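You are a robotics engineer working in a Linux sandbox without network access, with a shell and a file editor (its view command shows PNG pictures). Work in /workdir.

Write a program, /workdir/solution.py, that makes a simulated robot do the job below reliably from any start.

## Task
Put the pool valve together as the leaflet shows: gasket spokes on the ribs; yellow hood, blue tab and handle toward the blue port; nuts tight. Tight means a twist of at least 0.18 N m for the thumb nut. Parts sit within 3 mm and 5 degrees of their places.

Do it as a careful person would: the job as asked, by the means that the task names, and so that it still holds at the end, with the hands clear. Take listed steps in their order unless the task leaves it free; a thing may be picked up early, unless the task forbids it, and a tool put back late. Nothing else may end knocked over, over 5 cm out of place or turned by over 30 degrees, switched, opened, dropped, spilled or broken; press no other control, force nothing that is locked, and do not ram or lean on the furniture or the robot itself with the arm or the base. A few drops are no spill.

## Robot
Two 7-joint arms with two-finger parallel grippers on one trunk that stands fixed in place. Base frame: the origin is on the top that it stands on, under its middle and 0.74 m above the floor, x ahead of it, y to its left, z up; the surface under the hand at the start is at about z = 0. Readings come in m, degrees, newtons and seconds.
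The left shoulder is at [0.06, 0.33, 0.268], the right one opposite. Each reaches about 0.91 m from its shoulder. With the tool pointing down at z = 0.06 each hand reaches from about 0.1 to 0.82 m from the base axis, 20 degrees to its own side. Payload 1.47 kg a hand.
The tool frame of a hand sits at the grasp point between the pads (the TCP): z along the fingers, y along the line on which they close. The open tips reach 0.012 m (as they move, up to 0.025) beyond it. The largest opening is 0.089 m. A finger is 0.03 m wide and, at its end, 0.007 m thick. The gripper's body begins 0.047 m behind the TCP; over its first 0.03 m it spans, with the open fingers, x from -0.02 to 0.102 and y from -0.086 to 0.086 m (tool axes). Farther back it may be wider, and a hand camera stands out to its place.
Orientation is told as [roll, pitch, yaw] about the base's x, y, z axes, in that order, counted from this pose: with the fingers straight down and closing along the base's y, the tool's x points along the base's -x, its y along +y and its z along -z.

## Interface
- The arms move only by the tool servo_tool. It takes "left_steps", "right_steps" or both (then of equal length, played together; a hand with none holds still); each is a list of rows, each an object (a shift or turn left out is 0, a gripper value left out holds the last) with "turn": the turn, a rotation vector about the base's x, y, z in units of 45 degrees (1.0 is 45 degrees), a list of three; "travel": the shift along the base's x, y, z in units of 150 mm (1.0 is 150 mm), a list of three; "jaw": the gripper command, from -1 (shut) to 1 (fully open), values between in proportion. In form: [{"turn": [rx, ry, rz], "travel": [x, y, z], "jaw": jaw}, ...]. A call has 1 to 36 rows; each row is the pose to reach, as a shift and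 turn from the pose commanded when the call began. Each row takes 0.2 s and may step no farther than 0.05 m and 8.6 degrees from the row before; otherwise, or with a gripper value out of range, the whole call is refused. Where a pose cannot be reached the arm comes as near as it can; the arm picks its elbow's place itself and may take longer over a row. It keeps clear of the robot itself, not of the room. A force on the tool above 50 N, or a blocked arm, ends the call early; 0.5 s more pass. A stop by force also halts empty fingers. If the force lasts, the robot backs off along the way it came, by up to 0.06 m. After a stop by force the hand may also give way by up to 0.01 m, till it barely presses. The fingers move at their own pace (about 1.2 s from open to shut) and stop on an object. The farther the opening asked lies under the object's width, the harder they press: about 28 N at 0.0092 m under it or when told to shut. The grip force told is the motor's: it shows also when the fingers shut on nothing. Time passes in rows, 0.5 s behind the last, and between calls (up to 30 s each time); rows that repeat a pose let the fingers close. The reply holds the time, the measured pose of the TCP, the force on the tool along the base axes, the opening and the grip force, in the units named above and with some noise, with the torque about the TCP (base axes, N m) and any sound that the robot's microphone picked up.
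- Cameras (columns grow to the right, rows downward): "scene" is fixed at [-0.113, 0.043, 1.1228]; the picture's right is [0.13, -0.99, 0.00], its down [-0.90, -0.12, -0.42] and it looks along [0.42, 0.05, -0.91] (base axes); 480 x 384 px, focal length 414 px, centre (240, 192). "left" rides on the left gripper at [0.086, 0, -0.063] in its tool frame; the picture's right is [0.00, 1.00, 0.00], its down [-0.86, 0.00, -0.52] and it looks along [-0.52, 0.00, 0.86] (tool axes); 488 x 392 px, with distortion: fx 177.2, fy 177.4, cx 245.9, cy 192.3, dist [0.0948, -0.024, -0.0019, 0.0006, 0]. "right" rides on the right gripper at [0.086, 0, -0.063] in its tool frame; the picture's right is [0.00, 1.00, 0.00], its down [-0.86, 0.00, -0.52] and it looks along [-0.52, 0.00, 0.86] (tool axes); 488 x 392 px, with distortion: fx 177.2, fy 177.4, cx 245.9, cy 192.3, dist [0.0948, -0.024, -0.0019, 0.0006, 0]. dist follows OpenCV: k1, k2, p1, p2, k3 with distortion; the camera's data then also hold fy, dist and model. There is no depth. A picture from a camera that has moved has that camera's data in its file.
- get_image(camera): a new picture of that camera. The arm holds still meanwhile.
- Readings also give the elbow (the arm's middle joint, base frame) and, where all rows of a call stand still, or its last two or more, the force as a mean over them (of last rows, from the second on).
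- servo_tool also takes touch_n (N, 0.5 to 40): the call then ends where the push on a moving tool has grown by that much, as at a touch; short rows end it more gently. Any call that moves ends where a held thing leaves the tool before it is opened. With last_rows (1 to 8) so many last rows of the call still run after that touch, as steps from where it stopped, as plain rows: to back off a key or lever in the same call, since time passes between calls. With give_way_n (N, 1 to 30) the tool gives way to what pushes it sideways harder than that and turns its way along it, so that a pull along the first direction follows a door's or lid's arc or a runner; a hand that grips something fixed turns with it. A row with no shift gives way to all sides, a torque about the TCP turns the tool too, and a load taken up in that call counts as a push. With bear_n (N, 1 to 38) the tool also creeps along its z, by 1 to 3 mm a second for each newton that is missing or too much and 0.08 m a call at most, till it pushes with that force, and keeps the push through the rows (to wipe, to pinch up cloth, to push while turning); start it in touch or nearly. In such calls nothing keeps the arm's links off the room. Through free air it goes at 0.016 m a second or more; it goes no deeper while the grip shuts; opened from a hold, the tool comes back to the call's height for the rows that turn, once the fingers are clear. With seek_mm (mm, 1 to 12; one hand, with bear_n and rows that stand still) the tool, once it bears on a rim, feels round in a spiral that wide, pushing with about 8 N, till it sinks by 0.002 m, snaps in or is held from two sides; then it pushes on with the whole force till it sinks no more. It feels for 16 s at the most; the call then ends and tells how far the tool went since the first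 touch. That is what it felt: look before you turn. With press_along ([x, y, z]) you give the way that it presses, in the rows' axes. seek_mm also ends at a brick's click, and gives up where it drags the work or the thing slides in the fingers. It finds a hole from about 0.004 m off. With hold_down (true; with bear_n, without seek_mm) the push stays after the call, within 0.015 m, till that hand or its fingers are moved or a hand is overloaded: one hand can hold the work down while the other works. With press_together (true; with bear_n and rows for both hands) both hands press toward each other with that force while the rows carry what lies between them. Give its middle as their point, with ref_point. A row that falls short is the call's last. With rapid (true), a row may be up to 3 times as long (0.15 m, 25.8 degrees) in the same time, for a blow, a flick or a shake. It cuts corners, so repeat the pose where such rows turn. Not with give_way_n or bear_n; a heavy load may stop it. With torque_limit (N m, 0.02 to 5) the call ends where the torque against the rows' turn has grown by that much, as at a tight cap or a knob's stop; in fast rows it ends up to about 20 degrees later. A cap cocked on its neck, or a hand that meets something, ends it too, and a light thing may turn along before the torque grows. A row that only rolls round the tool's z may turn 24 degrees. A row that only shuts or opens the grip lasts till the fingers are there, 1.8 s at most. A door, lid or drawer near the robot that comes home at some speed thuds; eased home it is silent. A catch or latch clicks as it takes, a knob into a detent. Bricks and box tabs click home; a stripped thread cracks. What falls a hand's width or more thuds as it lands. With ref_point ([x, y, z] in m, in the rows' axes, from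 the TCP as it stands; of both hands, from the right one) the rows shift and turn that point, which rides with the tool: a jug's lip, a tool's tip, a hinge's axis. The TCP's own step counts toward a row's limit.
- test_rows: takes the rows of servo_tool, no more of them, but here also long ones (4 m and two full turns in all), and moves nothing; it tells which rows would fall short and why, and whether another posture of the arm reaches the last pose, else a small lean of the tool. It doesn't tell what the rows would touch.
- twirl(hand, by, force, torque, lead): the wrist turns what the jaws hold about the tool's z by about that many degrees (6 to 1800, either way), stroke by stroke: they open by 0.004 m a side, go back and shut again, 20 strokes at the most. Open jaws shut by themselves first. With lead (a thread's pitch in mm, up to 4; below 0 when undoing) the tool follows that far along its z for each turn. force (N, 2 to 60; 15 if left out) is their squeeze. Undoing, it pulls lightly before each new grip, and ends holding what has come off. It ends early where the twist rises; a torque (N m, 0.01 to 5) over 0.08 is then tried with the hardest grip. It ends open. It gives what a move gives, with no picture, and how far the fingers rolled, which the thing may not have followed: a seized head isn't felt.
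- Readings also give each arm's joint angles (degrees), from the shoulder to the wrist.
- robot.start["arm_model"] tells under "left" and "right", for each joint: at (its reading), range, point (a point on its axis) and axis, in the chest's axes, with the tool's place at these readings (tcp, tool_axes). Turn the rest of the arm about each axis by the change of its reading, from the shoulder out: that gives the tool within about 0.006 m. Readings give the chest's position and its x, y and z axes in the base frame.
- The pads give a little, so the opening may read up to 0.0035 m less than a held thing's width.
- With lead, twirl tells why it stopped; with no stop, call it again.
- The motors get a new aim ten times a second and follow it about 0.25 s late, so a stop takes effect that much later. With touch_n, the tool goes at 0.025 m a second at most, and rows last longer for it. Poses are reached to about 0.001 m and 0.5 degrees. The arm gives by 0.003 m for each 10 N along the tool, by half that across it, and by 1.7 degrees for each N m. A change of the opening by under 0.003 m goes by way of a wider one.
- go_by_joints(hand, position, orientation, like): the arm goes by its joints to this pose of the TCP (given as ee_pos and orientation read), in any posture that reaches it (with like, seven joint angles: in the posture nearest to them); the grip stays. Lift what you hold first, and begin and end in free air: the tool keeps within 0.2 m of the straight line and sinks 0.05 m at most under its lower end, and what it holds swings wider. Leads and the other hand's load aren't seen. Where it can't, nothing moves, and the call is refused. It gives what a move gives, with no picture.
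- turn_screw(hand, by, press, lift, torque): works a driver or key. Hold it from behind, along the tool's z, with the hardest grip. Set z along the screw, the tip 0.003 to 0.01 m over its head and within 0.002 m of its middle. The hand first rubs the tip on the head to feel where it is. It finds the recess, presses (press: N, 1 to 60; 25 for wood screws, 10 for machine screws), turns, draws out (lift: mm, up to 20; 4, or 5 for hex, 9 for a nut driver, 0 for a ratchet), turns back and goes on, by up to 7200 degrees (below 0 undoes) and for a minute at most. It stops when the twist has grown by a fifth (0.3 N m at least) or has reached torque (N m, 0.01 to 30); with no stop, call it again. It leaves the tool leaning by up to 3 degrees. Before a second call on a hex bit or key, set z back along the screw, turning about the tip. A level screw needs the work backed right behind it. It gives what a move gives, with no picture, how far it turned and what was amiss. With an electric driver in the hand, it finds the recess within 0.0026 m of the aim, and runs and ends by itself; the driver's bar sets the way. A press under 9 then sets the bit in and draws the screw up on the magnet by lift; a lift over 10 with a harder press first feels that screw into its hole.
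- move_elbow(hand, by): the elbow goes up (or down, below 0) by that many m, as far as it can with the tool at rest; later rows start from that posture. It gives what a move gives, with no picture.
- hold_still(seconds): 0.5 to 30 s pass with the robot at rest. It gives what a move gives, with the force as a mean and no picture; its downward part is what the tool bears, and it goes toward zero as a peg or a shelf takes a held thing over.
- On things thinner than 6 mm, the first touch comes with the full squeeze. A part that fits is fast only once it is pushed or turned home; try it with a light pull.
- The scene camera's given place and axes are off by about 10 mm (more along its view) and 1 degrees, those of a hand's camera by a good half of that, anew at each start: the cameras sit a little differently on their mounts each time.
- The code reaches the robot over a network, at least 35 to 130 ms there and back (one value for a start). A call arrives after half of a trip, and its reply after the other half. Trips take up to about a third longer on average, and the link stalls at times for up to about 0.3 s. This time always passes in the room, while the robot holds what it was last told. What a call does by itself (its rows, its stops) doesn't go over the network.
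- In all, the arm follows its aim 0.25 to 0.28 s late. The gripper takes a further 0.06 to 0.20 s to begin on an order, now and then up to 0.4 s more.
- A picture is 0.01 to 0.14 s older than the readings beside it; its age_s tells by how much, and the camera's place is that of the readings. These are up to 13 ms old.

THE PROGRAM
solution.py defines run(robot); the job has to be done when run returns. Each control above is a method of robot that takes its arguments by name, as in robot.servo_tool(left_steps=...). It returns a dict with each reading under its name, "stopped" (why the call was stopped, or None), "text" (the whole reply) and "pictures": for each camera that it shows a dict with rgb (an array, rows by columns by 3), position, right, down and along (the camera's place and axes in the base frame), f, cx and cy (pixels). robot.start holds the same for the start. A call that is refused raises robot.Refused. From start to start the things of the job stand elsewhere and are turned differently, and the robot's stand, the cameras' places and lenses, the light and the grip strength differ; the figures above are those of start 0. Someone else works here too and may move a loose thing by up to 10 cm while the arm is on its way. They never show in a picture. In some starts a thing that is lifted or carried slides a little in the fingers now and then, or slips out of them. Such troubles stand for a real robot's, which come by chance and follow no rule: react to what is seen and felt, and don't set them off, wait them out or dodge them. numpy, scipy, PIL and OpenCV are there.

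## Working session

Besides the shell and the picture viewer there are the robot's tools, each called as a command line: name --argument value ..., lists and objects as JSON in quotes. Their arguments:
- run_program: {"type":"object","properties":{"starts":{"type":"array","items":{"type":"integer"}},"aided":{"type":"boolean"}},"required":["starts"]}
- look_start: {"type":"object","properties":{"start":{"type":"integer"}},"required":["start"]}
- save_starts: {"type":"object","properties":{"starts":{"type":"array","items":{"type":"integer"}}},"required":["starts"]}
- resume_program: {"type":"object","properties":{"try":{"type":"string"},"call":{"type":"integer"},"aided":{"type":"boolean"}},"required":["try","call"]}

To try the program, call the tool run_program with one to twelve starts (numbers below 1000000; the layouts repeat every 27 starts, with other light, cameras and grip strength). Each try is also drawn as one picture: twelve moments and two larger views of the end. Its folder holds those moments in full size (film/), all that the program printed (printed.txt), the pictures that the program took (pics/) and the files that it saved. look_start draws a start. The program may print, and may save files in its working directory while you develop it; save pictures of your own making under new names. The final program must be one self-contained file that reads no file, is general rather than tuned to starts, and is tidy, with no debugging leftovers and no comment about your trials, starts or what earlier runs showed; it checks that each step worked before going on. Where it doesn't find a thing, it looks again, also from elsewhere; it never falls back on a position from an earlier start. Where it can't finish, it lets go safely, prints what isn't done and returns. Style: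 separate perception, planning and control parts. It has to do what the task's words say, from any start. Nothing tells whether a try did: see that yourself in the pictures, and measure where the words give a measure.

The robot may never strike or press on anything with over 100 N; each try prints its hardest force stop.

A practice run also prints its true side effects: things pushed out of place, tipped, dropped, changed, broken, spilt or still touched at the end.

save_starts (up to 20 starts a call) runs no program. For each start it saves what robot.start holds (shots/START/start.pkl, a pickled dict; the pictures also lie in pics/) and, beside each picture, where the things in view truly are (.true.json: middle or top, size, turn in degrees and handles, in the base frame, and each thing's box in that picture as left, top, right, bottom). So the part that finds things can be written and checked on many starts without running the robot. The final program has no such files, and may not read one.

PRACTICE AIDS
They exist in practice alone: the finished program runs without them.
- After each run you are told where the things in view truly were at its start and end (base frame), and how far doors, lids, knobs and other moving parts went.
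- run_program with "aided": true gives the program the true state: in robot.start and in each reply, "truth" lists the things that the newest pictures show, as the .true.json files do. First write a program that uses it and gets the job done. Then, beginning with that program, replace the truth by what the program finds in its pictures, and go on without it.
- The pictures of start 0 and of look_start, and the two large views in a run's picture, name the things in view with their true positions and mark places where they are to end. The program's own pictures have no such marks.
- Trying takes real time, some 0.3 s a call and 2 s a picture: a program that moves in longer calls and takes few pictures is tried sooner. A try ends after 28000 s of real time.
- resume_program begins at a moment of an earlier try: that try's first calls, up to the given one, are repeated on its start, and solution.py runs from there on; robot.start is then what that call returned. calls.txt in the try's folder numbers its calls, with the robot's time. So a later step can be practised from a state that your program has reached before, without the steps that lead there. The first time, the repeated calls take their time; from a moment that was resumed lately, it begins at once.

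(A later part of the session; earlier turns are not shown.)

```bash
cd /workdir; cat src/h_arm.py src/i_workplace.py
```

```text
# ======================================================================================
# Control: one arm
# ======================================================================================


class Setback(Exception):
    """A step went wrong in a way that a fresh look and another try may mend."""


def spaced(start, waypoints, speed):
    """Poses for the rows of a move through waypoints, gentle at both ends; speed is in m/s."""
    poses = [start] + list(waypoints)
    costs = [max(np.linalg.norm(b.p - a.p) / (0.2 * speed), np.linalg.norm(turn_between(a.R, b.R)) / 8.2, 1e-6)
             for a, b in zip(poses, poses[1:])]
    marks = np.r_[0, np.cumsum(costs)]
    paces = np.ones(int(np.ceil(marks[-1])) + (marks[-1] > 2))
    paces[[0, -1]] = 0.5
    times = np.minimum(np.cumsum(paces) / paces.sum() * marks[-1], marks[-1])
    p, R = stack(poses)
    places = np.stack([np.interp(times, marks, axis) for axis in p.T], 1)
    return [Pose(*pose) for pose in zip(places, Slerp(marks, Rotation.from_matrix(R))(times).as_matrix())]


class Arm:
    """One arm with its gripper and camera, its latest readings and what it holds."""

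    def __init__(self, robot, side):
        self.robot, self.side, self.camera, self.jaw = robot, side, Camera(), 1.0
        chest = Pose(robot.start["chest position"], np.array(robot.start["chest axes"]).T)
        self.linkage = Linkage(robot.start["arm_model"][side], chest)
        self.outward = np.sign(self.linkage.shoulder[1])
        self.held = self.grip = None
        self.read(robot.start)

    def read(self, reply):
        reading = {name[len(self.side) + 1:]: value for name, value in reply.items() if name.startswith(self.side + "_")}
        self.tool = Pose(reading["ee_pos"], Rotation.from_euler("xyz", reading["orientation"], True).as_matrix() @ DOWN)
        self.gap, self.joints = max(reading["finger_gap"], 0.0), np.array(reading["joint angles"])
        self.force = np.array(reading.get("mean force", reading["contact_force"]))
        self.torque, self.stopped, self.text = np.array(reading["torque"]), reply["stopped"], reply["text"]
        if self.held:
            self.held.pose = self.tool @ self.grip.tool.inv
            if self.gap < max(0.5 * self.grip.width, self.grip.width - 0.009) or reading["gripper_force"] < 5:
                thing, self.held = self.held, None
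                thing.astray = True
                raise Setback(f"the {thing.kind.name} slipped out of the fingers")
        return not self.stopped

    def play(self, poses, **options):
        """Runs rows to these poses, counted from where the tool is; False if something stopped them."""
        origin = self.tool
        while poses:
            turns = np.array([turn_between(origin.R, pose.R) for pose in poses[:36]])
            count = int(np.cumprod(np.linalg.norm(turns, axis=1) < 170).sum())
            rows = [{"travel": ((pose.p - origin.p) / 0.15).tolist(), "turn": (turn / 45).tolist(), "jaw": self.jaw}
                    for pose, turn in zip(poses[:count], turns)]
            if not self.read(self.robot.servo_tool(**{self.side + "_steps": rows}, **options)):
                return False
            origin, poses = poses[count - 1], poses[count:]
        return True

    def move(self, *waypoints, speed=0.2, **options):
        return self.play(spaced(self.tool, waypoints, speed), **options)

    def roll(self, degrees, place, gap, **options):
        """Sets the fingers, then rolls the upright tool clockwise while it goes to a place; False if stopped."""
        self.aim_fingers(gap)
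        rows = [{"travel": (share * (place - self.tool.p) / 0.15).tolist(), "turn": [0, 0, -share * degrees / 45],
                 "jaw": self.jaw} for share in np.linspace(0, 1, int(abs(degrees) / 23) + 2).tolist()]
        return self.read(self.robot.servo_tool(**{self.side + "_steps": rows}, **options))

    def settle(self, pose, way=Z):
        """Corrects what is left of the way to a pose; an error along `way` counts less."""
        for _ in range(4):
            off = pose.p - self.tool.p
            if np.linalg.norm(off - 0.5 * (off @ way) * way) > 0.7 * MM or self.tool.apart(pose)[1] > 0.5:
                self.move(pose, speed=0.05)
        note("  settled", self.tool.p - pose.p, turn_between(pose.R, self.tool.R))

    def go_by_joints(self, pose, joints):
        angles = Rotation.from_matrix(pose.R @ DOWN).as_euler("xyz", True)
        try:
            return self.read(self.robot.go_by_joints(
                hand=self.side, position=pose.p.tolist(), orientation=angles.tolist(), like=joints.tolist()))
        except self.robot.Refused:
            return False

    def aim_fingers(self, gap):
        """Sets the opening that the fingers take during the next rows."""
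        self.jaw = float(np.clip(2 * gap / FULL_GAP - 1, -1, 1))

    def set_fingers(self, gap):
        self.aim_fingers(gap)
        return self.play([self.tool])

    def clasp(self, thing, grip):
        """Shuts the fingers on a thing, which they centre between them; False if it is not there."""
        self.set_fingers(0.0)
        note("  clasp", thing.kind.name, self.gap, grip.width, self.force)
        if not -4.5 * MM < self.gap - grip.width < 1.8 * MM:
            return False
        holds = thing.pose.inv @ self.tool
        self.held = thing
        self.grip = Grip(holds @ Pose(Y * holds.inv(grip.point)[1]), grip.point, grip.width, grip.opening, clearance=-MM)
        return True

    def let_go(self):
        self.held = None
        self.set_fingers(self.grip.opening)

    def rest(self, seconds=0.5):
        self.read(self.robot.hold_still(seconds=seconds))

    def look(self):
        self.rest()
        return View(self.robot.get_image(camera=self.side)["pictures"][self.side], self.camera, self.tool, self.gap)

# ======================================================================================
# Control: both arms, and looking about
# ======================================================================================


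class Unfinished(Exception):
    """The job cannot go on."""


class Workplace:
    """Moves the arms among the things, and keeps the scene up to date."""

    def __init__(self, robot):
        self.robot = robot
        self.arms = [Arm(robot, side) for side in ("left", "right")]
        self.scene = Scene([arm.linkage.shoulder for arm in self.arms])

    def other(self, arm):
        return self.arms[arm is self.arms[0]]

    def station(self, arm, heading, radius, height=0.3):
        """A pose on a circle round the arm's base, looking back toward it."""
        heading *= arm.outward
        return facing((*(arm.linkage.shoulder[:2] + polar(radius, heading)), height), heading + 180, 5)

    def parking(self, arm):
        poses = [self.station(arm, heading, 0.25) for heading in range(60, -31, -15)]
        return next((pose for pose in poses if self.scene.table.inside((pose @ CAMERA).p) > 0.1), poses[-1])

    def planner(self, arm, *without):
        """A planner for one arm, with the other one parked."""
        other = self.other(arm)
        parked = self.parking(other)
        cloud = arm_cloud(other.linkage, other.linkage.solve([parked])[0][0], parked, FULL_GAP)
        return Planner(arm.linkage, self.scene.solids(*without) + self.scene.walls() + [cloud], self.scene.table)

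    def routes(self, thing, seat):
        return Routes({arm: self.planner(arm, thing) for arm in self.arms}, thing, seat)

    def travel(self, arm, goal, alone=True):
        """Swings a hand to a pose in free air; if it is to work alone, the other arm parks first."""
        other = self.other(arm)
        if alone and other.tool.apart(self.parking(other))[0] > 0.03:
            self.travel(other, self.parking(other), alone=False)
        obstacles = self.scene.solids(arm.held) + self.scene.walls() + [
            arm_cloud(other.linkage, other.joints, other.tool, other.gap)]
        load = arm.grip.tool.inv(arm.held.kind.shape.corners[::3]) if arm.held else np.zeros((0, 3))
        gap = arm.gap if arm.held else max(arm.gap, (arm.jaw + 1) / 2 * FULL_GAP)
        plan = swing(arm.linkage, arm.tool, goal, gap, load, obstacles, RESTS_TOP)
        if plan is None or goal.tilt < 110 or hand_clearances([goal], gap, obstacles)[0] < 0:
            raise Setback(f"the {arm.side} arm has no clear way")
        way, joints = plan
        if arm.linkage.posture_gap(arm.joints, joints[0]) > 1 and not arm.held:
            arm.move(way[0])
            if arm.go_by_joints(way[-2].shifted(Z * max(0, 0.25 - way[-2].p[2])), joints[1]):
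                way = way[-2:]
        arm.move(*way, speed=0.24)
        note("travel", arm.side, goal, np.round(arm.tool.apart(goal), 4), arm.joints.round(), joints[1].round(), arm.stopped)
        shift, turn = arm.tool.apart(goal)
        if shift > 0.008 or turn > 4:
            raise Setback(f"the {arm.side} arm did not get to its pose")

    def look_from(self, arm, poses, alone=True):
        """A list with the view from the easiest of some poses; empty if the arm gets to none."""
        pose = self.planner(arm).best_look(poses)
        if pose is None:
            return []
        arm.aim_fingers(FULL_GAP)
        try:
            self.travel(arm, pose, alone)
        except Setback:
            return []
        return [arm.look()]

    def sweep(self):
        """Views of the whole table; each hand goes outward only as far as it has seen the table reach."""
        views = []
        for arm in sorted(self.arms, key=lambda arm: arm.outward * arm.tool.p[1]):
            own = [View(self.robot.start["pictures"][arm.side], arm.camera, arm.tool, arm.gap)]
            for heading in (-30, 5, 40):
                pose = self.station(arm, heading, 0.4)
                if heading < 0 or self.scene.table.inside((pose @ CAMERA).p) > 0.12:
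                    self.travel(arm, pose, alone=False)
                    own.append(arm.look())
                    arm.camera.find_mount(own)
                    arm.camera.learn_tint(own)
                    self.scene.table = Table(views + own, self.scene.solids())
            views += own
            self.travel(arm, self.parking(arm), alone=False)
        return views

    def circle(self, arm, centre):
        """Near views of a place from four sides."""
        out = centre - arm.linkage.shoulder
        heading, views = np.degrees(np.arctan2(out[1], out[0])) + 180, []
        for turn, pitch in ((135, 0), (45, -15), (-45, 10), (-135, 25))[::int(arm.outward)]:
            views += self.look_from(arm, [aimed_at(centre, 0.19, heading + turn * share, tip)
                                          for share in (1, 1.15) for tip in (pitch, 15, 30)])
        return views

    def look_over(self, place, distance):
        """Views of a place from two sides, by the nearer arm if it can get there."""
        for arm in sorted(self.arms, key=lambda arm: np.linalg.norm(place - arm.linkage.shoulder)):
            out = place - arm.linkage.shoulder
            heading, views = np.degrees(np.arctan2(out[1], out[0])) + 180, []
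            for side in (-1, 1):
                views += self.look_from(arm, [aimed_at(place, distance, heading + side * turn, pitch)
                                              for pitch in (10, -10, 25) for turn in (60, 30, 100)])
            if views:
                return views
        return []

    def find(self, name, near=()):
        """Looks for a missing thing round the places `near`, then round the valve, then all over the table."""
        scene, kind, best = self.scene, KINDS[name], (FAINT, None)
        low, high = scene.table.span
        spread = [np.array([x, y, 0.0]) for x in (0.45, 0.2) for y in np.linspace(low + 0.2, high - 0.2, 5)]
        known = [*near, *(body.pose.p for body in scene.all("body"))]
        for place in known + sorted(spread, key=lambda place: np.linalg.norm(place - (known + spread)[0])):
            views = self.look_over(np.array([*place[:2], 0.06 * scene.over_valve(place)]), 0.26)
            rating, pose = max(scene.sightings(views, kind, place), key=lambda sighting: sighting[0], default=(0, None))
            note("find", name, place, rating, pose)
            if rating > 0.7 * FAINT:
                thing = Thing(kind, pose)
                closer = self.look_over(thing.middle, 0.16 + kind.shape.radius / 2) if rating < kind.sure else []
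                if closer:
                    rating = scene.track(thing, *closer) * scene.trust(kind, thing.pose)
                best = max(best, (rating, thing), key=lambda sighting: sighting[0])
            if best[0] > kind.sure:
                break
        if best[1] is None:
            raise Unfinished(f"the {name} is nowhere to be seen")
        scene.things.append(best[1])

    def survey(self):
        """Finds the valve body, sets the cameras right by it, and finds the parts."""
        scene, views = self.scene, self.sweep()
        scene.take_stock(views, ("leaflet", "body"))
        for name in scene.missing(("leaflet", "body")):
            self.find(name)
        centre = scene.one("body").pose((0, 0, 0.07))
        close = [view for arm in self.arms[::-1] for view in self.circle(arm, centre)]
        note("calibrated", scene.calibrate(close), scene.one("body").pose)
        views += close
        scene.refit(scene.one("leaflet"), views)
        scene.table = Table(views, scene.solids())
        scene.take_stock(views)

    def close_in(self, arm, thing, grip):
        """Looks at a thing from beside and from over its grip; False if it turns out to lie otherwise than supposed."""
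        over = drawn_back(thing.pose @ grip.tool, HOVER)
        j7 = arm.linkage.solve([over])[0][0, 6]
        views = self.look_from(arm, [over @ upright(0, 0, -0.01, -turn * np.sign(j7 + 1e-6))
                                     for turn in (80, 55, -80, -55) if abs(abs(j7) - turn) < 165])
        arm.aim_fingers(FULL_GAP)
        self.travel(arm, over)
        if self.scene.track(thing, *views, arm.look()) < FAINT:
            thing.astray = True
            raise Setback(f"the {thing.kind.name} is not where it was seen")
        shift, turn = over.apart(drawn_back(thing.pose @ grip.tool, HOVER))
        return shift < 0.015 and turn < 10 and np.isfinite(self.planner(arm, thing).pick_costs(thing, [grip])[0])

    def regard(self, arm, *helpers, way=-Z):
        """Corrects by a look how the held thing sits in the fingers, where it may have slid or swung.

        A small shift is taken to lie mostly along `way`. Gives the share of the edges that were found.
        """
        thing, across = arm.held, unit(np.cross(arm.tool.R[:, 1], way))
        axes = np.c_[across, arm.tool.R[:, 1], np.cross(across, arm.tool.R[:, 1])]
        finder = self.scene.finder([looker.look() for looker in (arm, *helpers)], thing)
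        shape, pivot = thing.kind.shape, thing.pose(arm.grip.point)
        pose, support = fit(shape, thing.pose, finder.views, stiffness((0.5, 0.3, 2, 0.7, 2, 0.7), axes), finder.screens, THOROUGH)
        guesses = [thing.pose.shifted(-slide * MM * Z).turned(rotation(axes[:, 1], swing), pivot)
                   for slide, swing in ((0, 0), (5, 0), (10, 0), (2, -10), (2, 10))]
        slid, firmer = max((fit(shape, guess, finder.views, stiffness((4, 0.3, 4, 1, 8, 1), axes), finder.screens, THOROUGH)
                            for guess in guesses), key=lambda result: result[1])
        note("  before", thing.kind.name, thing.pose, fit(shape, thing.pose, finder.views, stiffness((0.01,) * 6), finder.screens, (0.8,))[1])
        note("  regard", thing.kind.name, pose, support, (pose.p - thing.pose.p) @ axes * 1e3, turn_between(thing.pose.R, pose.R) @ axes)
        note("   loose", thing.kind.name, slid, firmer, (slid.p - thing.pose.p) @ axes * 1e3, turn_between(thing.pose.R, slid.R) @ axes)
        thing.pose = slid if firmer > 1.2 * support else pose
        arm.grip.tool = thing.pose.inv @ arm.tool
        return max(support, firmer)

    def judge(self, views, thing, seat, *limits):
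        """Whether the views show a part on its seat; if not, notes where it seems to be."""
        rating, pose = self.scene.finder(views, thing).sight(thing.kind, thing.pose, stiffness((2, 2, 3, 2, 2, 5)), THOROUGH)
        note("INSPECT", thing.kind.name, rating, pose, np.multiply(seat.miss(pose), (1e3, 1)), len(views))
        good = rating > FAINT and seat.fits(pose, *limits)
        if not good and len(views) > 1:
            thing.pose = thing.kind.canonical(pose)
        return good

    def inspect(self, arm, thing, seat):
        """Whether a part sits on its seat; where the first look leaves doubt, a second one decides."""
        arm.set_fingers(FULL_GAP)
        views = [arm.look()]
        if self.judge(views, thing, seat, 0.003, 2.5):
            return True
        views += self.look_from(arm, [facing((*seat.pose.p[:2], 0.2), arm.tool.yaw + 180 + turn)
                                      for turn in (90, -90, 60, -60, 130, -130)])
        return self.judge(views, thing, seat)
```

```bash
cd /workdir; cat src/j_job.py src/e_scene.py
```

```text
# ======================================================================================
# Control: the job
# ======================================================================================

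THREAD_PITCH = 0.001
NUT_TORQUE, LEAST_TORQUE = 0.28, 0.22
HEADROOM = 0.025
VALVE_TOP = 0.155
MOST_TURNS = 30


def twist_reached(reason):
    """The twist that a twirl has put on, by the reason that it gives for stopping."""
    slipping = re.search(r"at about ([\d.]+) N m", reason or "")
    return NUT_TORQUE if "torque asked" in (reason or "") else float(slipping[1]) if slipping else 0.0


class Fitter:
    """Takes the parts one by one and fits them to the valve.

    It is `shaken` after a setback, and the valve is `jolted` after an insertion that did not succeed.
    """

    def __init__(self, robot):
        self.robot, self.place = robot, Workplace(robot)
        self.scene, self.arms, self.seats = self.place.scene, self.place.arms, []
        self.shaken = self.jolted = False

    def grasp(self, arm, thing, grip):
        """Brings the fingers in from over a grip, and shuts them."""
        goal, thing.views = thing.pose @ grip.tool, []
        if arm.tool.apart(drawn_back(goal, HOVER))[0] > 0.025:
            raise Setback(f"the {thing.kind.name} is not in front of the fingers")
        arm.aim_fingers(grip.opening)
        arm.move(drawn_back(goal, HOVER - 0.01), speed=0.01)
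        if arm.move(drawn_back(goal, 0.012), touch_n=4):
            arm.settle(drawn_back(goal, 0.012))
            arm.move(goal, touch_n=4)
        note("  at grip", (arm.tool.p - goal.p) * 1e3, arm.stopped)
        if arm.tool.apart(goal)[0] > grip.spare or not arm.clasp(thing, grip):
            thing.misses.append(goal)
            arm.set_fingers(max(grip.opening, arm.gap + 0.004))
            arm.move(drawn_back(arm.tool, HOVER), speed=0.08)
            raise Setback(f"the fingers missed the {thing.kind.name}")

    def part_for(self, seat):
        name = seat.kind.name
        if not self.scene.loose(name):
            self.place.find(name)
        return min(self.scene.loose(name), key=lambda thing: np.linalg.norm(thing.middle - seat.pose.p))

    def fetch(self, part, seat):
        """Takes up the part for a seat, or first what lies on top of it."""
        thing = (self.scene.riders(part) + [part])[0]
        routes = self.place.routes(thing, seat if thing is part else None)
        pick = routes.best_pick({arm: np.linalg.norm(thing.middle - arm.tool.p) / 2 for arm in self.arms})
        if pick is None:
            thing.astray = True
            raise Setback(f"there is no way to take the {thing.kind.name} as it seems to lie")
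        arm, grip = pick
        ready = self.place.close_in(arm, thing, grip)
        if thing is part and seat.fits(part.pose):
            self.confirm(arm, part, seat)
        elif ready:
            self.grasp(arm, thing, grip)

    def lift(self, arm, seat):
        """Takes the held thing clear of what it lay on, or back out of its seat."""
        thing = arm.held
        if seat and seat.engages(thing.pose):
            out = ((seat.goals[0].p + seat.back - thing.pose.p) @ seat.way) * seat.way
            arm.move(arm.tool.shifted(out), touch_n=15)
        clear = (VALVE_TOP if self.scene.over_valve(thing.middle) else RESTS_TOP) + HEADROOM
        rise = clear - thing.corners[:, 2].min()
        if rise > 0.005:
            arm.move(arm.tool.shifted(Z * min(0.01, rise / 2)), arm.tool.shifted(rise * Z), speed=0.08)

    def withdraw(self, arm, height):
        arm.move(arm.tool.shifted(Z * max(0.03, height - arm.tool.p[2])), speed=0.1)

    def hand_over(self, giver, leg):
        thing, taker = giver.held, self.place.other(giver)
        self.place.travel(giver, leg.goal @ giver.grip.tool)
        self.place.regard(giver)
        taker.aim_fingers(FULL_GAP)
        self.place.travel(taker, drawn_back(thing.pose @ leg.taken.tool, HOVER), alone=False)
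        self.place.regard(giver, taker)
        self.grasp(taker, thing, leg.taken)
        giver.let_go()
        giver.move(drawn_back(giver.tool, HOVER), speed=0.1)

    def set_down(self, arm, goal):
        self.place.travel(arm, goal.shifted((RESTS_TOP + HEADROOM) * Z) @ arm.grip.tool)
        self.place.regard(arm)
        arm.move(goal @ arm.grip.tool, touch_n=4)
        thing = arm.held
        arm.let_go()
        thing.pose, thing.doubts = thing.kind.canonical(thing.pose), min(thing.doubts, 1)
        self.withdraw(arm, 0.12)

    def line_up(self, arm, seat, goal):
        """Brings the held part to the start of its way in."""
        start = goal.shifted(seat.back)
        self.place.travel(arm, start.shifted(HEADROOM * Z) @ arm.grip.tool)
        if self.place.regard(arm, way=seat.way) < 0.27 and not arm.held.doubts:
            arm.held.doubts = 2
            raise Setback(f"the {seat.kind.name} is not held as planned")
        arm.move(start @ arm.grip.tool, speed=0.05)
        arm.settle(start @ arm.grip.tool, seat.way)

    def insert(self, arm, seat, goal):
        """Pushes the held part home; where it catches, looks whether it slid and feels for the way."""
        along = seat.way.tolist()

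        def left():
            note("  insert", (arm.held.pose.p - goal.p) * 1e3, turn_between(goal.R, arm.held.pose.R), arm.force, arm.stopped)
            return (goal.p - arm.held.pose.p) @ seat.way

        def look():
            self.place.regard(arm, way=seat.way)

        def seek():
            arm.play([arm.tool], bear_n=8, seek_mm=4, press_along=along)

        def twist():
            widest = 90 * MM / seat.kind.shape.radius * 2
            turns = widest * np.sin(np.linspace(0, 2 * np.pi, 25))
            arm.play([arm.tool.turned(rotation(seat.way, turn), arm.held.pose.p) for turn in turns], bear_n=5, press_along=along)

        def start_over(higher):
            start = goal.shifted(seat.back + higher * MM * Z) @ arm.grip.tool
            arm.move(arm.tool.shifted(((start.p - arm.tool.p) @ seat.way) * seat.way), start, speed=0.03)
            arm.settle(start, seat.way)

        remedies = [look, seek, twist, seek] if seat.kind.period == 360 else [look, seek]
        if seat.kind.name == "pin":
            remedies = [partial(start_over, higher) for higher in (2, -2, 4, -4, 6)]
        for remedy in [None] + remedies:
            if remedy:
                remedy()
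            if left() >= 2.5 * MM:
                arm.move(arm.tool.shifted(seat.way * (left() + 0.002)), touch_n=4)
            if left() < 2.5 * MM:
                return
        arm.held.doubts += 1
        raise Setback(f"the {seat.kind.name} did not go in")

    def push_home(self, arm, seat):
        """Pushes the pin up to its head with the side of the shut fingers."""
        pad, level = 0.0148, np.sign(arm.tool.R[:, 0] @ seat.way) * seat.way
        flush = Pose(seat.pose((0, 0, PIN.corners[:, 2].min() - pad)) + (tip_reach(0) - 0.005) * Z, np.c_[level, np.cross(-Z, level), -Z])
        arm.set_fingers(0.032)
        arm.move(arm.tool.shifted(-0.025 * seat.way), speed=0.05)
        arm.move(flush.shifted(-0.012 * seat.way), speed=0.05)
        arm.set_fingers(0.0)
        arm.move(flush.shifted(0.003 * seat.way), touch_n=4)
        note("  pushed", (arm.tool.p - flush.p) * 1e3, arm.force, arm.gap, arm.stopped)
        arm.move(arm.tool.shifted(-0.008 * seat.way), speed=0.05)

    def tighten(self, nut, seat):
        """Runs a nut down its stud in long light strokes and twirls it tight; gives the arm that did it."""
        place = seat.pose((0, 0, 0.03))
        tools = [facing(place, yaw) for yaw in range(0, 360, 30)]
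        costs = {arm: self.place.planner(arm, nut).costs(tools, 0.04, HOVER * Z) for arm in self.arms}
        arm = min(self.arms, key=lambda arm: costs[arm].min() + np.linalg.norm(place - arm.tool.p))
        tool = tools[costs[arm].argmin()]
        arm.aim_fingers(0.04)
        self.place.travel(arm, drawn_back(tool, 0.04))
        nut.astray = True
        if not arm.move(tool, touch_n=4):
            raise Setback("the fingers met something beside a nut")
        arm.settle(tool)
        for _ in range(8):
            arm.roll(-165 - arm.joints[6], place + THREAD_PITCH / 2 * Z, 0.033)
            free = arm.roll(340, place - THREAD_PITCH / 2 * Z, 0.0215, torque_limit=0.1)
            note("  stroke", arm.tool, arm.gap, arm.force, arm.joints.round())
            if arm.gap < 0.0225:
                raise Setback("there is no nut on the stud")
            if not free:
                break
        for _ in range(4):
            reply = self.robot.twirl(hand=arm.side, by=900, force=15, torque=NUT_TORQUE, lead=THREAD_PITCH / MM)
            arm.read(reply)
            arm.aim_fingers(arm.gap)
            note("  twirl", arm.tool, reply["fingers rolled"], reply["strokes"], arm.stopped, arm.gap)
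            if twist_reached(arm.stopped) >= LEAST_TORQUE and arm.gap > 0.028:
                nut.astray, nut.pose = False, seat.pose
                self.withdraw(arm, 0.17)
                return arm
        raise Setback("a nut did not become tight")

    def confirm(self, arm, part, seat):
        """Finishes a part that lies on its seat, and checks it there."""
        if seat.kind.name == "nut":
            arm = self.tighten(part, seat)
        if not self.place.inspect(arm, part, seat):
            raise Setback(f"the {seat.kind.name} does not sit right")
        seat.part, part.placed, self.jolted = part, True, False

    def carry_on(self, arm, seat):
        """Takes the held thing one leg further."""
        thing = arm.held
        own_seat = seat if thing.kind is seat.kind else None
        self.lift(arm, own_seat)
        leg = self.place.routes(thing, own_seat).next_leg(arm, arm.grip)
        if leg is None:
            raise Unfinished(f"the {thing.kind.name} cannot be brought to its place")
        if leg.taken:
            self.hand_over(arm, leg)
        elif not leg.seat:
            self.set_down(arm, leg.goal)
        else:
            self.line_up(arm, seat, leg.goal)
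            self.jolted = True
            self.insert(arm, seat, leg.goal)
            if seat.kind.name == "spring":
                arm.settle(leg.goal.shifted(MM * Z) @ arm.grip.tool)
            arm.let_go()
            if seat.kind.name == "pin":
                self.push_home(arm, seat)
            self.withdraw(arm, 0.17 if seat.kind.name == "nut" else 0.195)
            thing.pose = Pose(seat.pose.p, leg.goal.R)
            self.confirm(arm, thing, seat)

    def recover(self):
        """After a setback: frees the empty hands, and looks for what has gone astray."""
        for arm in self.arms:
            if not arm.held and arm.tool.p[2] < 0.18:
                arm.set_fingers(min(arm.gap + 0.01, FULL_GAP))
                self.withdraw(arm, 0.2)
        for thing in [thing for thing in self.scene.things if thing.astray]:
            self.scene.forget(thing)
            self.place.find(thing.kind.name, [thing.middle])
        self.shaken = False

    def review(self, seat):
        """Checks that a failed insertion has left the part before it on its seat."""
        self.jolted = False
        views = self.place.look_over(seat.pose.p, 0.17)
        if views and not self.place.judge(views, seat.part, seat):
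            seat.part.placed, seat.part = False, None

    def advance(self, seat):
        """Does the next thing toward filling a seat."""
        holder = next((arm for arm in self.arms if arm.held), None)
        before = self.seats[self.seats.index(seat) - 1]
        if self.shaken:
            self.recover()
        elif holder:
            self.carry_on(holder, seat)
        elif self.jolted and before.part and seat.kind.name in ("cover", "pin"):
            self.review(before)
        else:
            part = self.part_for(seat)
            if seat.kind.name == "nut" and seat.engages(part.pose) and part.pose.tilt < 20:
                self.confirm(None, part, seat)
            else:
                self.fetch(part, seat)

    def unfilled(self):
        return [seat for seat in self.seats if not seat.part]

    def assemble(self):
        self.place.survey()
        self.seats = seats_on(self.scene.one("body").pose)
        while self.unfilled():
            seat = self.unfilled()[0]
            seat.turns += 1
            if seat.turns > MOST_TURNS:
                raise Unfinished(f"too many setbacks with the {seat.kind.name}")
            try:
                self.advance(seat)
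            except Setback as setback:
                print(f"Setback: {setback}.")
                note("SETBACK", setback)
                self.shaken = True

    def leave(self):
        """Puts down what a hand still holds, and takes both hands clear."""
        for arm in self.arms:
            try:
                if arm.held:
                    self.lift(arm, None)
                    leg = self.place.routes(arm.held, None).next_leg(arm, arm.grip)
                    if leg:
                        self.set_down(arm, leg.goal)
                    else:
                        arm.move(arm.tool.shifted(-Z * arm.held.corners[:, 2].min()), touch_n=4)
                        arm.let_go()
                if arm.tool.p[2] < 0.28:
                    self.withdraw(arm, 0.3)
            except Setback as setback:
                print(f"Setback: {setback}.")


def run(robot):
    fitter = Fitter(robot)
    try:
        fitter.assemble()
        print("The valve is assembled.")
    except (Unfinished, Setback, robot.Refused) as reason:
        names = [seat.kind.name for seat in fitter.unfilled()] or ["any part"]
        print(f"Stopped: {reason}. Not fitted: {', '.join(names)}.")
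    fitter.leave()

# ======================================================================================
# Perception: what is where
# ======================================================================================

STOCK = {"leaflet": 1, "body": 1, "cover": 1, "rotor": 1, "gasket": 1, "handle": 1, "nut": 4, "washer": 1, "spring": 1, "pin": 1}
LOOK_ALIKES = (("leaflet",), ("body",), ("cover",), ("rotor",), ("gasket",), ("handle",), ("nut",), ("washer", "spring", "pin"))
FAINT = 0.3
VALVE_FLOORS = (0.058, 0.085)


class Thing:
    """A thing at its last known pose, with the near views that show it there.

    `misses` lists the tool poses at which the fingers failed to take it, and `doubts` counts
    the signs that it is not held as supposed.
    """

    def __init__(self, kind, pose):
        self.kind, self.pose, self.views, self.misses = kind, kind.canonical(pose), [], []
        self.placed, self.astray, self.doubts = False, False, 0

    @property
    def corners(self):
        return self.pose(self.kind.shape.corners)

    @property
    def middle(self):
        return self.pose(self.kind.shape.middle)


class Scene:
    """The things found so far, each where it was last seen."""

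    def __init__(self, shoulders):
        self.fixtures = [(POLE, Pose())] + [(ARM_BASE, upright(*shoulder[:2])) for shoulder in shoulders]
        self.things, self.mistakes, self.table = [], [], None

    def all(self, name):
        return [thing for thing in self.things if thing.kind.name == name]

    def one(self, name):
        return self.all(name)[0]

    def missing(self, names=STOCK):
        return [name for name in names if len(self.all(name)) < STOCK[name]]

    def loose(self, name=None):
        return [thing for thing in self.things if not thing.placed and thing.kind.name not in ("body", "leaflet")
                and name in (None, thing.kind.name)]

    def riders(self, thing):
        """The small loose things that lie on top of a large one."""
        def rides(other):
            around = other.middle + other.kind.shape.radius * np.c_[PROBES[::10], np.zeros(50)] * 0.7
            below = np.vstack([around - depth * Z for depth in (0.004, 0.008, 0.012, 0.016)])
            higher = thing.pose.inv(other.middle)[2] > 0.006 and thing.pose.tilt < 45
            return higher and thing.kind.shape.distance(thing.pose.inv(below)).min() < 0

        return [other for other in self.loose() if other.kind.shape.small and not thing.kind.shape.small and rides(other)]

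    def over_valve(self, place, margin=0.0):
        return any(np.linalg.norm((place - body.pose.p)[:2]) < 0.09 + margin for body in self.all("body"))

    def solids(self, *without):
        return self.fixtures + [(thing.kind.shape, thing.pose) for thing in self.things if thing not in without]

    def walls(self):
        """Bounds at the table's two ends, beyond which other furniture may stand."""
        if not self.table:
            return []
        low, high = self.table.span
        return [(WALL, upright(0, high + 0.015)), (WALL, upright(0, low - 0.315))]

    def finder(self, views, *without):
        return Finder(views, self.solids(*without), self.table)

    def take_stock(self, views, names=STOCK, box=WORK_AREA):
        """Adds those of the missing things that the views show."""
        for group in LOOK_ALIKES:
            sightings = [(rating, Thing(KINDS[name], pose)) for name in self.missing(names) if name in group
                         for rating, pose in self.finder(views).search(KINDS[name], box, STOCK[name] - len(self.all(name)))]
            for rating, thing in sorted(sightings, key=lambda sighting: -sighting[0]):
                taken = any(np.linalg.norm(thing.middle - other.middle) < 0.02 for other in self.things
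                            if other.kind.name in group)
                if rating > FAINT and not taken and self.missing([thing.kind.name]):
                    note("stock", thing.kind.name, round(rating, 2), thing.pose)
                    self.things.append(thing)

    def trust(self, kind, pose):
        """Less than 1 where such a thing was supposed before and then not found."""
        middle = pose(kind.shape.middle)
        return 0.8 ** sum(wrong is kind and np.linalg.norm(middle - at) < 0.015 for wrong, at in self.mistakes)

    def sightings(self, views, kind, place):
        """(rating, pose) of things of a kind round a place, on the table or on the valve."""
        found = self.finder(views).search(kind, square(place, 0.2)) if views else []
        if views and self.over_valve(place, 0.12):
            box = square(self.one("body").pose.p, 0.1)
            found += [(rating * ramp(rating, 0.3, 0.65), pose) for floor in VALVE_FLOORS
                      for rating, pose in self.finder(views).search(kind, box, 1, floor) if self.over_valve(pose(kind.shape.middle))]
        return [(rating * self.trust(kind, pose), pose) for rating, pose in found]

    def track(self, thing, *views):
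        """Finds a thing anew with further near views; gives the rating.

        If the newest view alone shows it better elsewhere, it was moved after the others were taken.
        """
        kind, eye = thing.kind, views[-1].eye.p
        thing.views = thing.views[-2:] + list(views)
        rating, pose = self.finder(thing.views, thing).follow(kind, thing.pose)
        for fresh in (list(views), [views[-1]]):
            if rating < kind.sure + 0.1 and len(fresh) < len(thing.views):
                newer, moved = self.finder(fresh, thing).follow(kind, thing.pose)
                aside = np.cross(moved(kind.shape.middle) - thing.middle, unit(thing.middle - eye))
                if newer > rating + 0.1 and np.linalg.norm(aside) > 0.008:
                    rating, pose, thing.views = newer, moved, fresh
        note("  track", kind.name, rating, pose, len(thing.views))
        if rating > FAINT:
            thing.pose = kind.canonical(pose)
        return rating

    def forget(self, thing):
        self.things.remove(thing)
        self.mistakes.append((thing.kind, thing.middle))

    def refit(self, thing, views):
        near = self.finder(views, thing).nearest(thing.kind.shape, thing.middle * (1, 1, 0), 6)
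        thing.pose = near.sight(thing.kind, thing.pose, stiffness((15, 15, 0.5, 0.2, 0.2, 5)), (6, 4, 2.5, 1.5))[1]

    def calibrate(self, views):
        """Fits the valve body and the cameras' mounts together; gives the share of edges found."""
        body, cameras = self.one("body"), list({id(view.camera): view.camera for view in views}.values())
        body.pose, support = fit(BODY, upright(*body.pose.p[:2], 0, body.pose.yaw), views,
                                 stiffness((10, 10, 0.02, 0.01, 0.01, 5)), self.solids(body), (5, 3, 2, 1.2, 0.8, 0.7), cameras)
        return support
```

```bash
cd /workdir; cat src/b_models.py src/c_view.py
```

```text
# ======================================================================================
# Models: the gripper and the things on the table (solids in mm)
# ======================================================================================

FULL_GAP = 0.0889
CAMERA = Pose((0.0862, 0, -0.063), np.array([(0, 1, 0), (-0.8552, 0, -0.5183), (-0.5183, 0, 0.8552)]).T)
DOWN = np.diag([-1.0, 1.0, -1.0])


def tip_reach(gap):
    """How far the finger tips stand beyond the TCP at this opening."""
    return np.sqrt(0.055 ** 2 - (gap / 2 - 0.009) ** 2) - 0.0299


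def polar(radius, degrees):
    return radius * np.cos(np.radians(degrees)), radius * np.sin(np.radians(degrees))


def link(a, b, radius, half_width):
    return Solid([(x, *np.add(end, polar(radius, turn))) for x in (-half_width, half_width)
                  for end in (a, b) for turn in range(0, 360, 45)], "black")


def slab(outline, half_width, colour):
    """An outline in x and z, spread evenly to both sides in y."""
    return Solid([(x, y, z) for x, z in outline for y in (-half_width, half_width)], colour)


@lru_cache(maxsize=None)
def fingers(gap):
    inner, tip, solids = gap / 2 / MM, tip_reach(gap) / MM - 0.8, []
    for s in (-1, 1):
        joint, elbow = (s * (inner + 11), tip - 46), (s * (inner + 26), tip - 61)
        solids += [block((-14.8, 14.8), (s * inner, s * (inner + 7.5)), (tip - 39, tip), "black"),
                   block((-9, 9), (s * (inner + 5), s * (inner + 12.5)), (tip - 46, tip - 9), "black"),
                   link(joint, (s * 20, -76), 7.5, 15), link(joint, elbow, 7, 7), link(elbow, (s * 35, -91), 7, 7)]
    return Shape(*solids, block((-20, 20), (-50, 50), (-80, -47), "white"))


STUDS = [np.array([*polar(75, turn), 0]) for turn in (45, 225, 135, 315)]
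BODY = Shape(
    barrel(83.6, (0, 5.5), "beige"), barrel(65, (1, 84), "beige"), barrel(87.7, (74.7, 85), "beige"),
    barrel(57.9, (50, 120), None), barrel((57.9, 60.8), (80.9, 85), None), barrel(50.1, (8, 50), None),
    *[block((-55, 55), (-4.45, 4.45), (7, 50), "beige", turn) for turn in (0, 60, 120)],
    barrel(13.3, (7, 50), "beige"), barrel(5.8, (12, 50), None),
    *[barrel(2.7, (85, 105.6), "steel", at) for at in STUDS],
    *[barrel(radius, span, colour, (0, 0, 42), axis) for axis, ring in ((X, "blue"), (Y, "black"), (-X, "black"))
      for radius, span, colour in ((27.5, (87.5, 105.5), ring), (15.5, (87.5, 105.5), None))])
GASKET = Shape(barrel(56.4, (0, 8), "black"), barrel(50, (0, 8), None),
               *[block((-54, 54), (-3.55, 3.55), (0, 8), "black", turn) for turn in (0, 60, 120)],
               barrel(13.1, (0, 8), "black"), barrel(6, (0, 8), None))
ROTOR = Shape(
    barrel(55, (-2, 8), "grey"), barrel(17.8, (8, 18.3), "grey"), barrel(8.9, (18.3, 67), "grey"),
    barrel(4.5, (-16, -2), "grey"), slab([(s * x, z) for s in (-1, 1) for x, z in ((7.6, 67), (7.6, 87.2), (4.8, 90))], 3.8, "grey"),
    barrel(3.8, (-3.8, 3.8), None, (0, 0, 79.5), Y),
    Solid([(*polar(r, turn), z) for turn in (-32, 0, 32)
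           for r, z in ((18.6, 8), (18.6, 18.3), (54.8, 8), (48.3, 18.3))], "yellow"))
WASHER = Shape(barrel(17, (0, 6), "white"), barrel(10.1, (0, 6), None))
SPRING = Shape(barrel(15, (0, 24), "steel"), barrel(11.7, (0, 24), None))
COVER = Shape(barrel(87.7, (0, 8), "black"), barrel(26, (8, 40.5), "black"), barrel(9.5, (0, 41), None),
              *[barrel(3.3, (0, 8.3), None, at) for at in STUDS], prism([(80, -13), (80, 13), (104, 0)], (2, 10), "blue"))
NUT = Shape(barrel(7.5, (0, 6), "brass"), barrel(12.6, (6, 17), "brass"), barrel(3.3, (0, 16), None),
            barrel((3.3, 4.2), (16, 17), None))
HANDLE = Shape(
    slab([(-19.7, 0), (-19.7, 23.6), (9, 23.6), (9, 0)], 12.2, "red"),
    slab([(9, 0), (9, 23.6), (71.8, 21.4), (71.8, 3.4)], 12.2, "red"),
    slab([(71.8, 3.4), (71.8, 21.4), (112.3, 26.1), (112.3, 13.8)], 12.2, "red"),
    slab([(51.6, 5), (74.4, 5), (63.3, -33.9), (70.1, -33.9)], 3.5, "red"),
    block((-8.3, 8.3), (-4.6, 4.6), (0, 23.6), None), barrel(3.8, (-12.2, 12.2), None, (0, 0, 12.3), Y))
PIN = Shape(barrel(8, (-15.6, 0), "steel"), barrel(3, (0, 28.6), "steel"), barrel((3, 1.5), (28.6, 31.2), "steel"))
LEAFLET = Shape(Solid([(x, y, z) for x in (-210, 210) for y, z in ((-96, 0), (45, 265), (50, 265), (96, 0))], "grey"))
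ARM_BASE = Shape(barrel(69, (0, 16), "white"), barrel(55, (16, 200), "white"), barrel(64, (200, 320), "white"))
WALL = Shape(block((-200, 1000), (0, 300), (0, 900), "white"))
RESTS_TOP = 0.033
POLE = Shape(block((-130, 55), (-45, 45), (0, 130), "black"), block((-130, 10), (-30, 30), (130, 900), "black"))


def resting(shape, R):
    """The pose in which a shape with this attitude touches z = 0 and has its middle over the origin."""
    x, y, _ = R @ shape.middle
    return Pose((-x, -y, -(shape.corners @ R[2]).min()), R)


class Kind:
    """A sort of thing: its shape, its symmetry about z in degrees (0: round) and how it may rest.

    `rests` lists attitudes, each with the height of its support; `mark` is a second colour
    that tells which way the thing points.
    """

    def __init__(self, name, shape, colour, period, yaw_step, rests=((np.eye(3), 0),), mark=None, sure=0.6):
        self.name, self.shape, self.colour, self.period, self.mark = name, shape, colour, period, mark
        self.yaw_step, self.sure, self.resting_poses = yaw_step, sure, []
        self.supports = {support * MM for _, support in rests}
        for attitude, support in rests:
            for yaw in np.arange(0, max(period, 1) if abs(attitude[2, 2]) > 0.999 else 360, yaw_step):
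                self.resting_poses.append(resting(shape, rotation(Z, yaw) @ attitude).shifted(support * MM * Z))

    def canonical(self, pose):
        """The same placement, told with z up where both ends are alike, and x level where a round thing lies."""
        if self.name in ("gasket", "washer", "spring") and pose.tilt > 90:
            pose = pose @ Pose(2 * self.shape.middle[2] * Z, rotation(X, 180))
        if not self.period:
            axis = pose.R[:, 2]
            x = unit(np.cross(Z if abs(axis[2]) < 0.9 else Y, axis))
            pose = Pose(pose.p, np.c_[x, np.cross(axis, x), axis])
        return pose


FLAT, ON_SIDE = np.eye(3), rotation(X, 90)
KINDS = {kind.name: kind for kind in (
    Kind("body", BODY, "beige", 360, 15, mark="blue", sure=0.4),
    Kind("leaflet", LEAFLET, "grey", 360, 8, sure=0.5),
    Kind("gasket", GASKET, "black", 60, 10, ((FLAT, 0), (FLAT, 12)), sure=0.5),
    Kind("rotor", ROTOR, "grey", 360, 30, [(FLAT, 6)] + [
        (rotation((*polar(1, way), 0), lean), 0) for lean, step in ((17, 45), (120, 90)) for way in range(0, 360, step)],
        mark="yellow"),
    Kind("washer", WASHER, "white", 0, 45),
    Kind("spring", SPRING, "steel", 0, 30, ((FLAT, 0), (ON_SIDE, 0)), sure=0.7),
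    Kind("cover", COVER, "black", 360, 15, mark="blue", sure=0.5),
    Kind("nut", NUT, "brass", 0, 24, [(rotation(X, lean), 0) for lean in (0, 180, 90, 50)]),
    Kind("handle", HANDLE, "red", 360, 15, ((ON_SIDE, 0), (ON_SIDE.T, 0), (FLAT, 0), (rotation(Y, -22), 0))),
    Kind("pin", PIN, "steel", 0, 20, ((ON_SIDE, 10), (ON_SIDE, 0)), sure=0.5))}

# ======================================================================================
# Perception: pictures, and fitting shapes to them
# ======================================================================================

WORK_AREA = np.array([(0.0, -0.84), (0.74, 0.84)])


def table_grid(box, step, height=0.0):
    xs, ys = (np.arange(low, high, step) for low, high in box.T)
    return np.stack(np.broadcast_arrays(xs[:, None], ys, height), -1)


def sample(image, pixels):
    """Bilinear samples of an image at an array of pixels."""
    flat, width = pixels.reshape(-1, 2), 1024
    padded = np.zeros(((len(flat) // width + 1) * width, 2), np.float32)
    padded[:len(flat)] = flat
    values = cv2.remap(image, padded.reshape(-1, width, 2), None, cv2.INTER_LINEAR, borderMode=cv2.BORDER_REPLICATE)
    return values.reshape(-1, *image.shape[2:])[:len(flat)].reshape(*pixels.shape[:-1], *image.shape[2:])


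def ramp(values, low, high):
    return np.clip((values - low) / (high - low), 0, 1)


class Camera:
    """A hand camera: its true place on the tool, and the tint in which it shows the table."""

    def __init__(self):
        self.mount, self.table_tint = CAMERA, None

    def learn_tint(self, views):
        tints = []
        for view in views:
            points = table_grid(WORK_AREA, 0.02).reshape(-1, 3)
            tints.append(sample(view.tints(), view.project(points[view.sees(points)])))
        tints = np.vstack(tints)
        warm = tints[:, 1] < np.percentile(tints[:, 1], 25) + 0.1
        self.table_tint = np.median(tints[warm], axis=0)

    def find_mount(self, views):
        """Places the camera to a few mm by the dark outline of the open fingers."""
        shape, eye = fingers(round(views[0].gap, 3)), CAMERA.p
        points, tangents = shape.outline(eye)
        out = unit(np.cross(tangents, points - eye))
        ahead, behind = (np.isfinite(shape.cast(eye, points + s * MM * out - eye)[0]) for s in (1, -1))
        rim = (ahead != behind) & (points[:, 2] > -0.02)
        points, out = points[rim], np.where(ahead[rim, None], -out[rim], out[rim])
        light = np.log(np.max([view.image.mean(2) for view in views], axis=0) + 10)
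        best = np.zeros(3)
        for spans, steps, width in (((16, 16, 42), (2, 2, 3), 2.0), ((3, 3, 5), (0.5, 0.5, 1), 0.8)):
            axes = [np.arange(-span, span + 0.01, step) * MM for span, step in zip(spans, steps)]
            shifts = best + np.stack(np.meshgrid(*axes), -1).reshape(-1, 3)
            smooth = cv2.GaussianBlur(light, (0, 0), width)
            outside, inside = (sample(smooth, views[0].project(
                CAMERA.inv(points + s * width * MM * out) - shifts[:, None], Pose())) for s in (1, -1))
            best = shifts[(np.clip(outside - inside, -0.5, 0.5).mean(1) - 0.3 * inside.std(1)).argmax()]
        self.mount = CAMERA @ Pose(best)


class View:
    """One picture of a hand camera, with the pose and opening of that hand."""

    def __init__(self, picture, camera, tool, gap):
        self.image = np.asarray(picture["rgb"], np.float32)
        self.focal = np.array([picture["f"], picture.get("fy", picture["f"])])
        self.centre = np.array([picture["cx"], picture["cy"]]) - 0.5
        self.lens = picture.get("dist", [0.0] * 5)
        self.size = np.array(self.image.shape[1::-1])
        self.camera, self.tool, self.gap, self.masks = camera, tool, gap, {}

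    @property
    def eye(self):
        return self.tool @ self.camera.mount

    def project(self, points, eye=None):
        """Pixels of base-frame points; those out of the lens's field land far outside."""
        eye = eye or self.eye
        local = (points - eye.p) @ eye.R
        depth = np.maximum(local[..., 2], 1e-4)
        x, y = local[..., 0] / depth, local[..., 1] / depth
        r2 = np.minimum(x * x + y * y, 3.5)
        k1, k2, p1, p2, k3 = self.lens
        radial = 1 + r2 * (k1 + r2 * (k2 + r2 * k3))
        bent = np.stack([x * radial + 2 * p1 * x * y + p2 * (r2 + 2 * x * x),
                         y * radial + 2 * p2 * x * y + p1 * (r2 + 2 * y * y)], -1)
        return np.where((r2 < 3.5)[..., None], bent * self.focal + self.centre, -1e3)

    def sees(self, points, screens=(), wary=False):
        """Which points lie in the picture and behind neither the own gripper nor a (shape, pose) screen.

        A wary look takes the screens to be a little larger than they are.
        """
        pixels, eye = self.project(points), self.eye.p
        seen = ((pixels > 2) & (pixels < self.size - 3)).all(-1)
        rays = points - eye
        gripper = fingers(round(self.gap, 3)), self.tool, (1.7 if wary else 0.7) * MM
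        grown = [(shape, pose, 2 * MM + 0.04 * shape.radius if wary else -0.2 * MM) for shape, pose in screens]
        for shape, pose, margin in [gripper] + grown:
            centre = pose(shape.middle) - eye
            along = np.clip(rays @ centre / (rays * rays).sum(1), 0, 1)
            near = seen & (np.linalg.norm(along[:, None] * rays - centre, axis=1) < shape.radius + margin)
            if near.any():
                seen[near] = shape.cast(pose.inv(eye), rays[near] @ pose.R, -margin)[0] > 0.995
        return seen

    def tints(self):
        """Per pixel the logarithms of red over green, of blue over red, and of green."""
        red, green, blue = cv2.split(np.log(cv2.GaussianBlur(self.image, (0, 0), 0.5) + 4))
        return cv2.merge([red - green, blue - red, green])

    def likeness(self, colour):
        """Per pixel, from 0 to 1, how much it looks like that colour next to the table's."""
        if colour not in self.masks:
            redness, coolness, light = cv2.split(self.tints() - self.camera.table_tint)
            hue = cv2.GaussianBlur(redness + 0.2 * coolness, (0, 0), 1.0)
            red, blue = ramp(redness, 0.35, 0.55), ramp(coolness, 0.85, 1.15)
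            neutral, gold = ramp(coolness, 0.22, 0.42) * (1 - blue), ramp(coolness, -0.12, -0.3) * (1 - red)
            glare = ramp(light - cv2.blur(light, (61, 61)), 0.22, 0.35) * ramp(light, 0.1, 0.25) * ramp(coolness, 0.4, 0.25)
            self.masks[colour] = {
                "red": red, "blue": blue, "grey": neutral, "steel": neutral, "brass": np.maximum(gold, glare), "yellow": gold,
                "chrome": np.maximum(neutral, cv2.dilate(neutral, np.ones((3, 3))) * ramp(coolness, 0.02, 0.2)),
                "shiny": neutral * ramp(light, -0.85, -0.5), "white": neutral * ramp(light, -0.6, -0.15),
                "black": ramp(coolness, 0.12, 0.32) * (1 - blue) * ramp(light, -0.1, -0.5),
                "beige": ramp(coolness + 2 * hue, 0.1, 0.2) * ramp(coolness, 0.46, 0.36),
                "wood": ramp(hue, 0.015, 0.035) * ramp(coolness, 0.03, 0.08) * ramp(coolness, 0.36, 0.28),
                "table": ramp(np.abs(coolness), 0.24, 0.16) * ramp(hue, 0.08, 0.05)}[colour].astype(np.float32)
        return self.masks[colour]


class Trace:
    """The edges of a shape that one view should show, and the contrast found across them."""

    STEP = 0.5

    def __init__(self, shape, pose, view, screens, reach):
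        self.view, eye = view, pose.inv(view.eye.p)
        points, tangents = shape.outline(eye)
        keep = np.flatnonzero(view.sees(pose(points), screens))
        keep = keep[shape.cast(eye, points[keep] - eye, 0.15 * MM)[0] > 0.99]
        pixels = view.project(pose(points[keep]))
        along = view.project(pose(points[keep] + MM * tangents[keep])) - pixels
        distinct = np.linalg.norm(along, axis=1) > 0.1
        self.points, self.pixels, along = points[keep[distinct]], pixels[distinct], unit(along[distinct])
        self.normals = along @ [[0, 1], [-1, 0]]
        steps = np.arange(-reach - 1, reach + 1.01, self.STEP)
        across = self.pixels[:, None] + steps[:, None] * self.normals[:, None]
        profile = sum(sample(view.image, across + s * along[:, None]) for s in (-1, 0, 1)) / 3
        change = np.linalg.norm(profile[:, 2:] - profile[:, :-2], axis=2)
        self.contrast = change / np.sqrt(profile.sum((1, 2))[:, None] / (3 * len(steps)) + 30)
        self.offsets = steps[1:-1]

    def errors(self, pose, eye=None):
        """How far the shape's edges at this pose lie from where the trace was laid."""
        return ((self.view.project(pose(self.points), eye) - self.pixels) * self.normals).sum(1)

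    def match(self, expected, spread):
        """Per point how far the strongest near edge lies from the expected place, and its weight."""
        left, middle, right = self.contrast[:, :-2], self.contrast[:, 1:-1], self.contrast[:, 2:]
        apart = (self.offsets[1:-1] - expected[:, None]) / spread
        merit = np.where((middle >= left) & (middle > right), np.sqrt(middle) * np.exp(-0.5 * apart ** 2), 0)
        rows, best = np.arange(len(merit)), merit.argmax(1)
        a, b, c = left[rows, best], middle[rows, best], right[rows, best]
        found = self.offsets[1:-1][best] + self.STEP * np.clip(0.5 * (c - a) / (2 * b - a - c + 1e-9), -1, 1)
        miss = found - expected
        return miss, (merit[rows, best] > 0) * b ** 2 / (b ** 2 + 0.64) / (1 + (2 * miss / spread) ** 2)


def slopes(function, step=1e-5):
    """A function's value at six zeros, and its derivatives there."""
    value = function(np.zeros(6))
    return value, np.stack([(function(step * e) - value) / step for e in np.eye(6)], 1)


def stiffness(slack, axes=np.eye(3)):
    """How firmly a guess is held that may be off by `slack` (three mm, three degrees) in these axes."""
    turn = np.kron(np.eye(2), axes)
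    return turn @ np.diag(1 / (np.multiply(slack, [MM] * 3 + [np.radians(1)] * 3)) ** 2) @ turn.T


def fit(shape, guess, views, firmness, screens=(), spreads=(2.5, 1.5, 0.8), cameras=()):
    """The pose near `guess` at which the shape's edges match the views, and the share of edges found.

    The mounts of the given cameras are corrected along with it.
    """
    pose, mounts, support = guess, [camera.mount for camera in cameras], 0.0
    for spread in spreads:
        traces = [Trace(shape, pose, view, screens, np.ceil(2.5 * spread)) for view in views]
        for _ in range(2):
            normal = block_diag(firmness, *[stiffness((2, 2, 3, 1, 1, 1), CAMERA.R)] * len(cameras))
            pairs = [(pose, guess)] + [(camera.mount, mount) for camera, mount in zip(cameras, mounts)]
            pull = normal @ np.hstack([np.r_[b.p - a.p, np.radians(turn_between(a.R, b.R))] for a, b in pairs])
            weights = []
            for trace in traces:
                view = trace.view
                expected, by_pose = slopes(lambda s: trace.errors(pose.nudged(s)))
                jacobian = np.hstack([by_pose] + [
                    slopes(lambda s: trace.errors(pose, view.tool @ camera.mount.nudged(s)))[1]
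                    if camera is view.camera else 0 * by_pose for camera in cameras])
                miss, weight = trace.match(expected, spread)
                weights.append(weight)
                weighted = jacobian.T * weight / (0.3 * spread) ** 2 / np.sqrt(1 + len(miss) / 10)
                normal, pull = normal + weighted @ jacobian, pull + weighted @ miss
            step = np.linalg.solve(normal, pull).reshape(-1, 6)
            pose, support = pose.nudged(step[0]), np.hstack(weights).sum() / (len(np.hstack(weights)) + 10)
            for camera, correction in zip(cameras, step[1:]):
                camera.mount = camera.mount.nudged(correction)
    return pose, support
```

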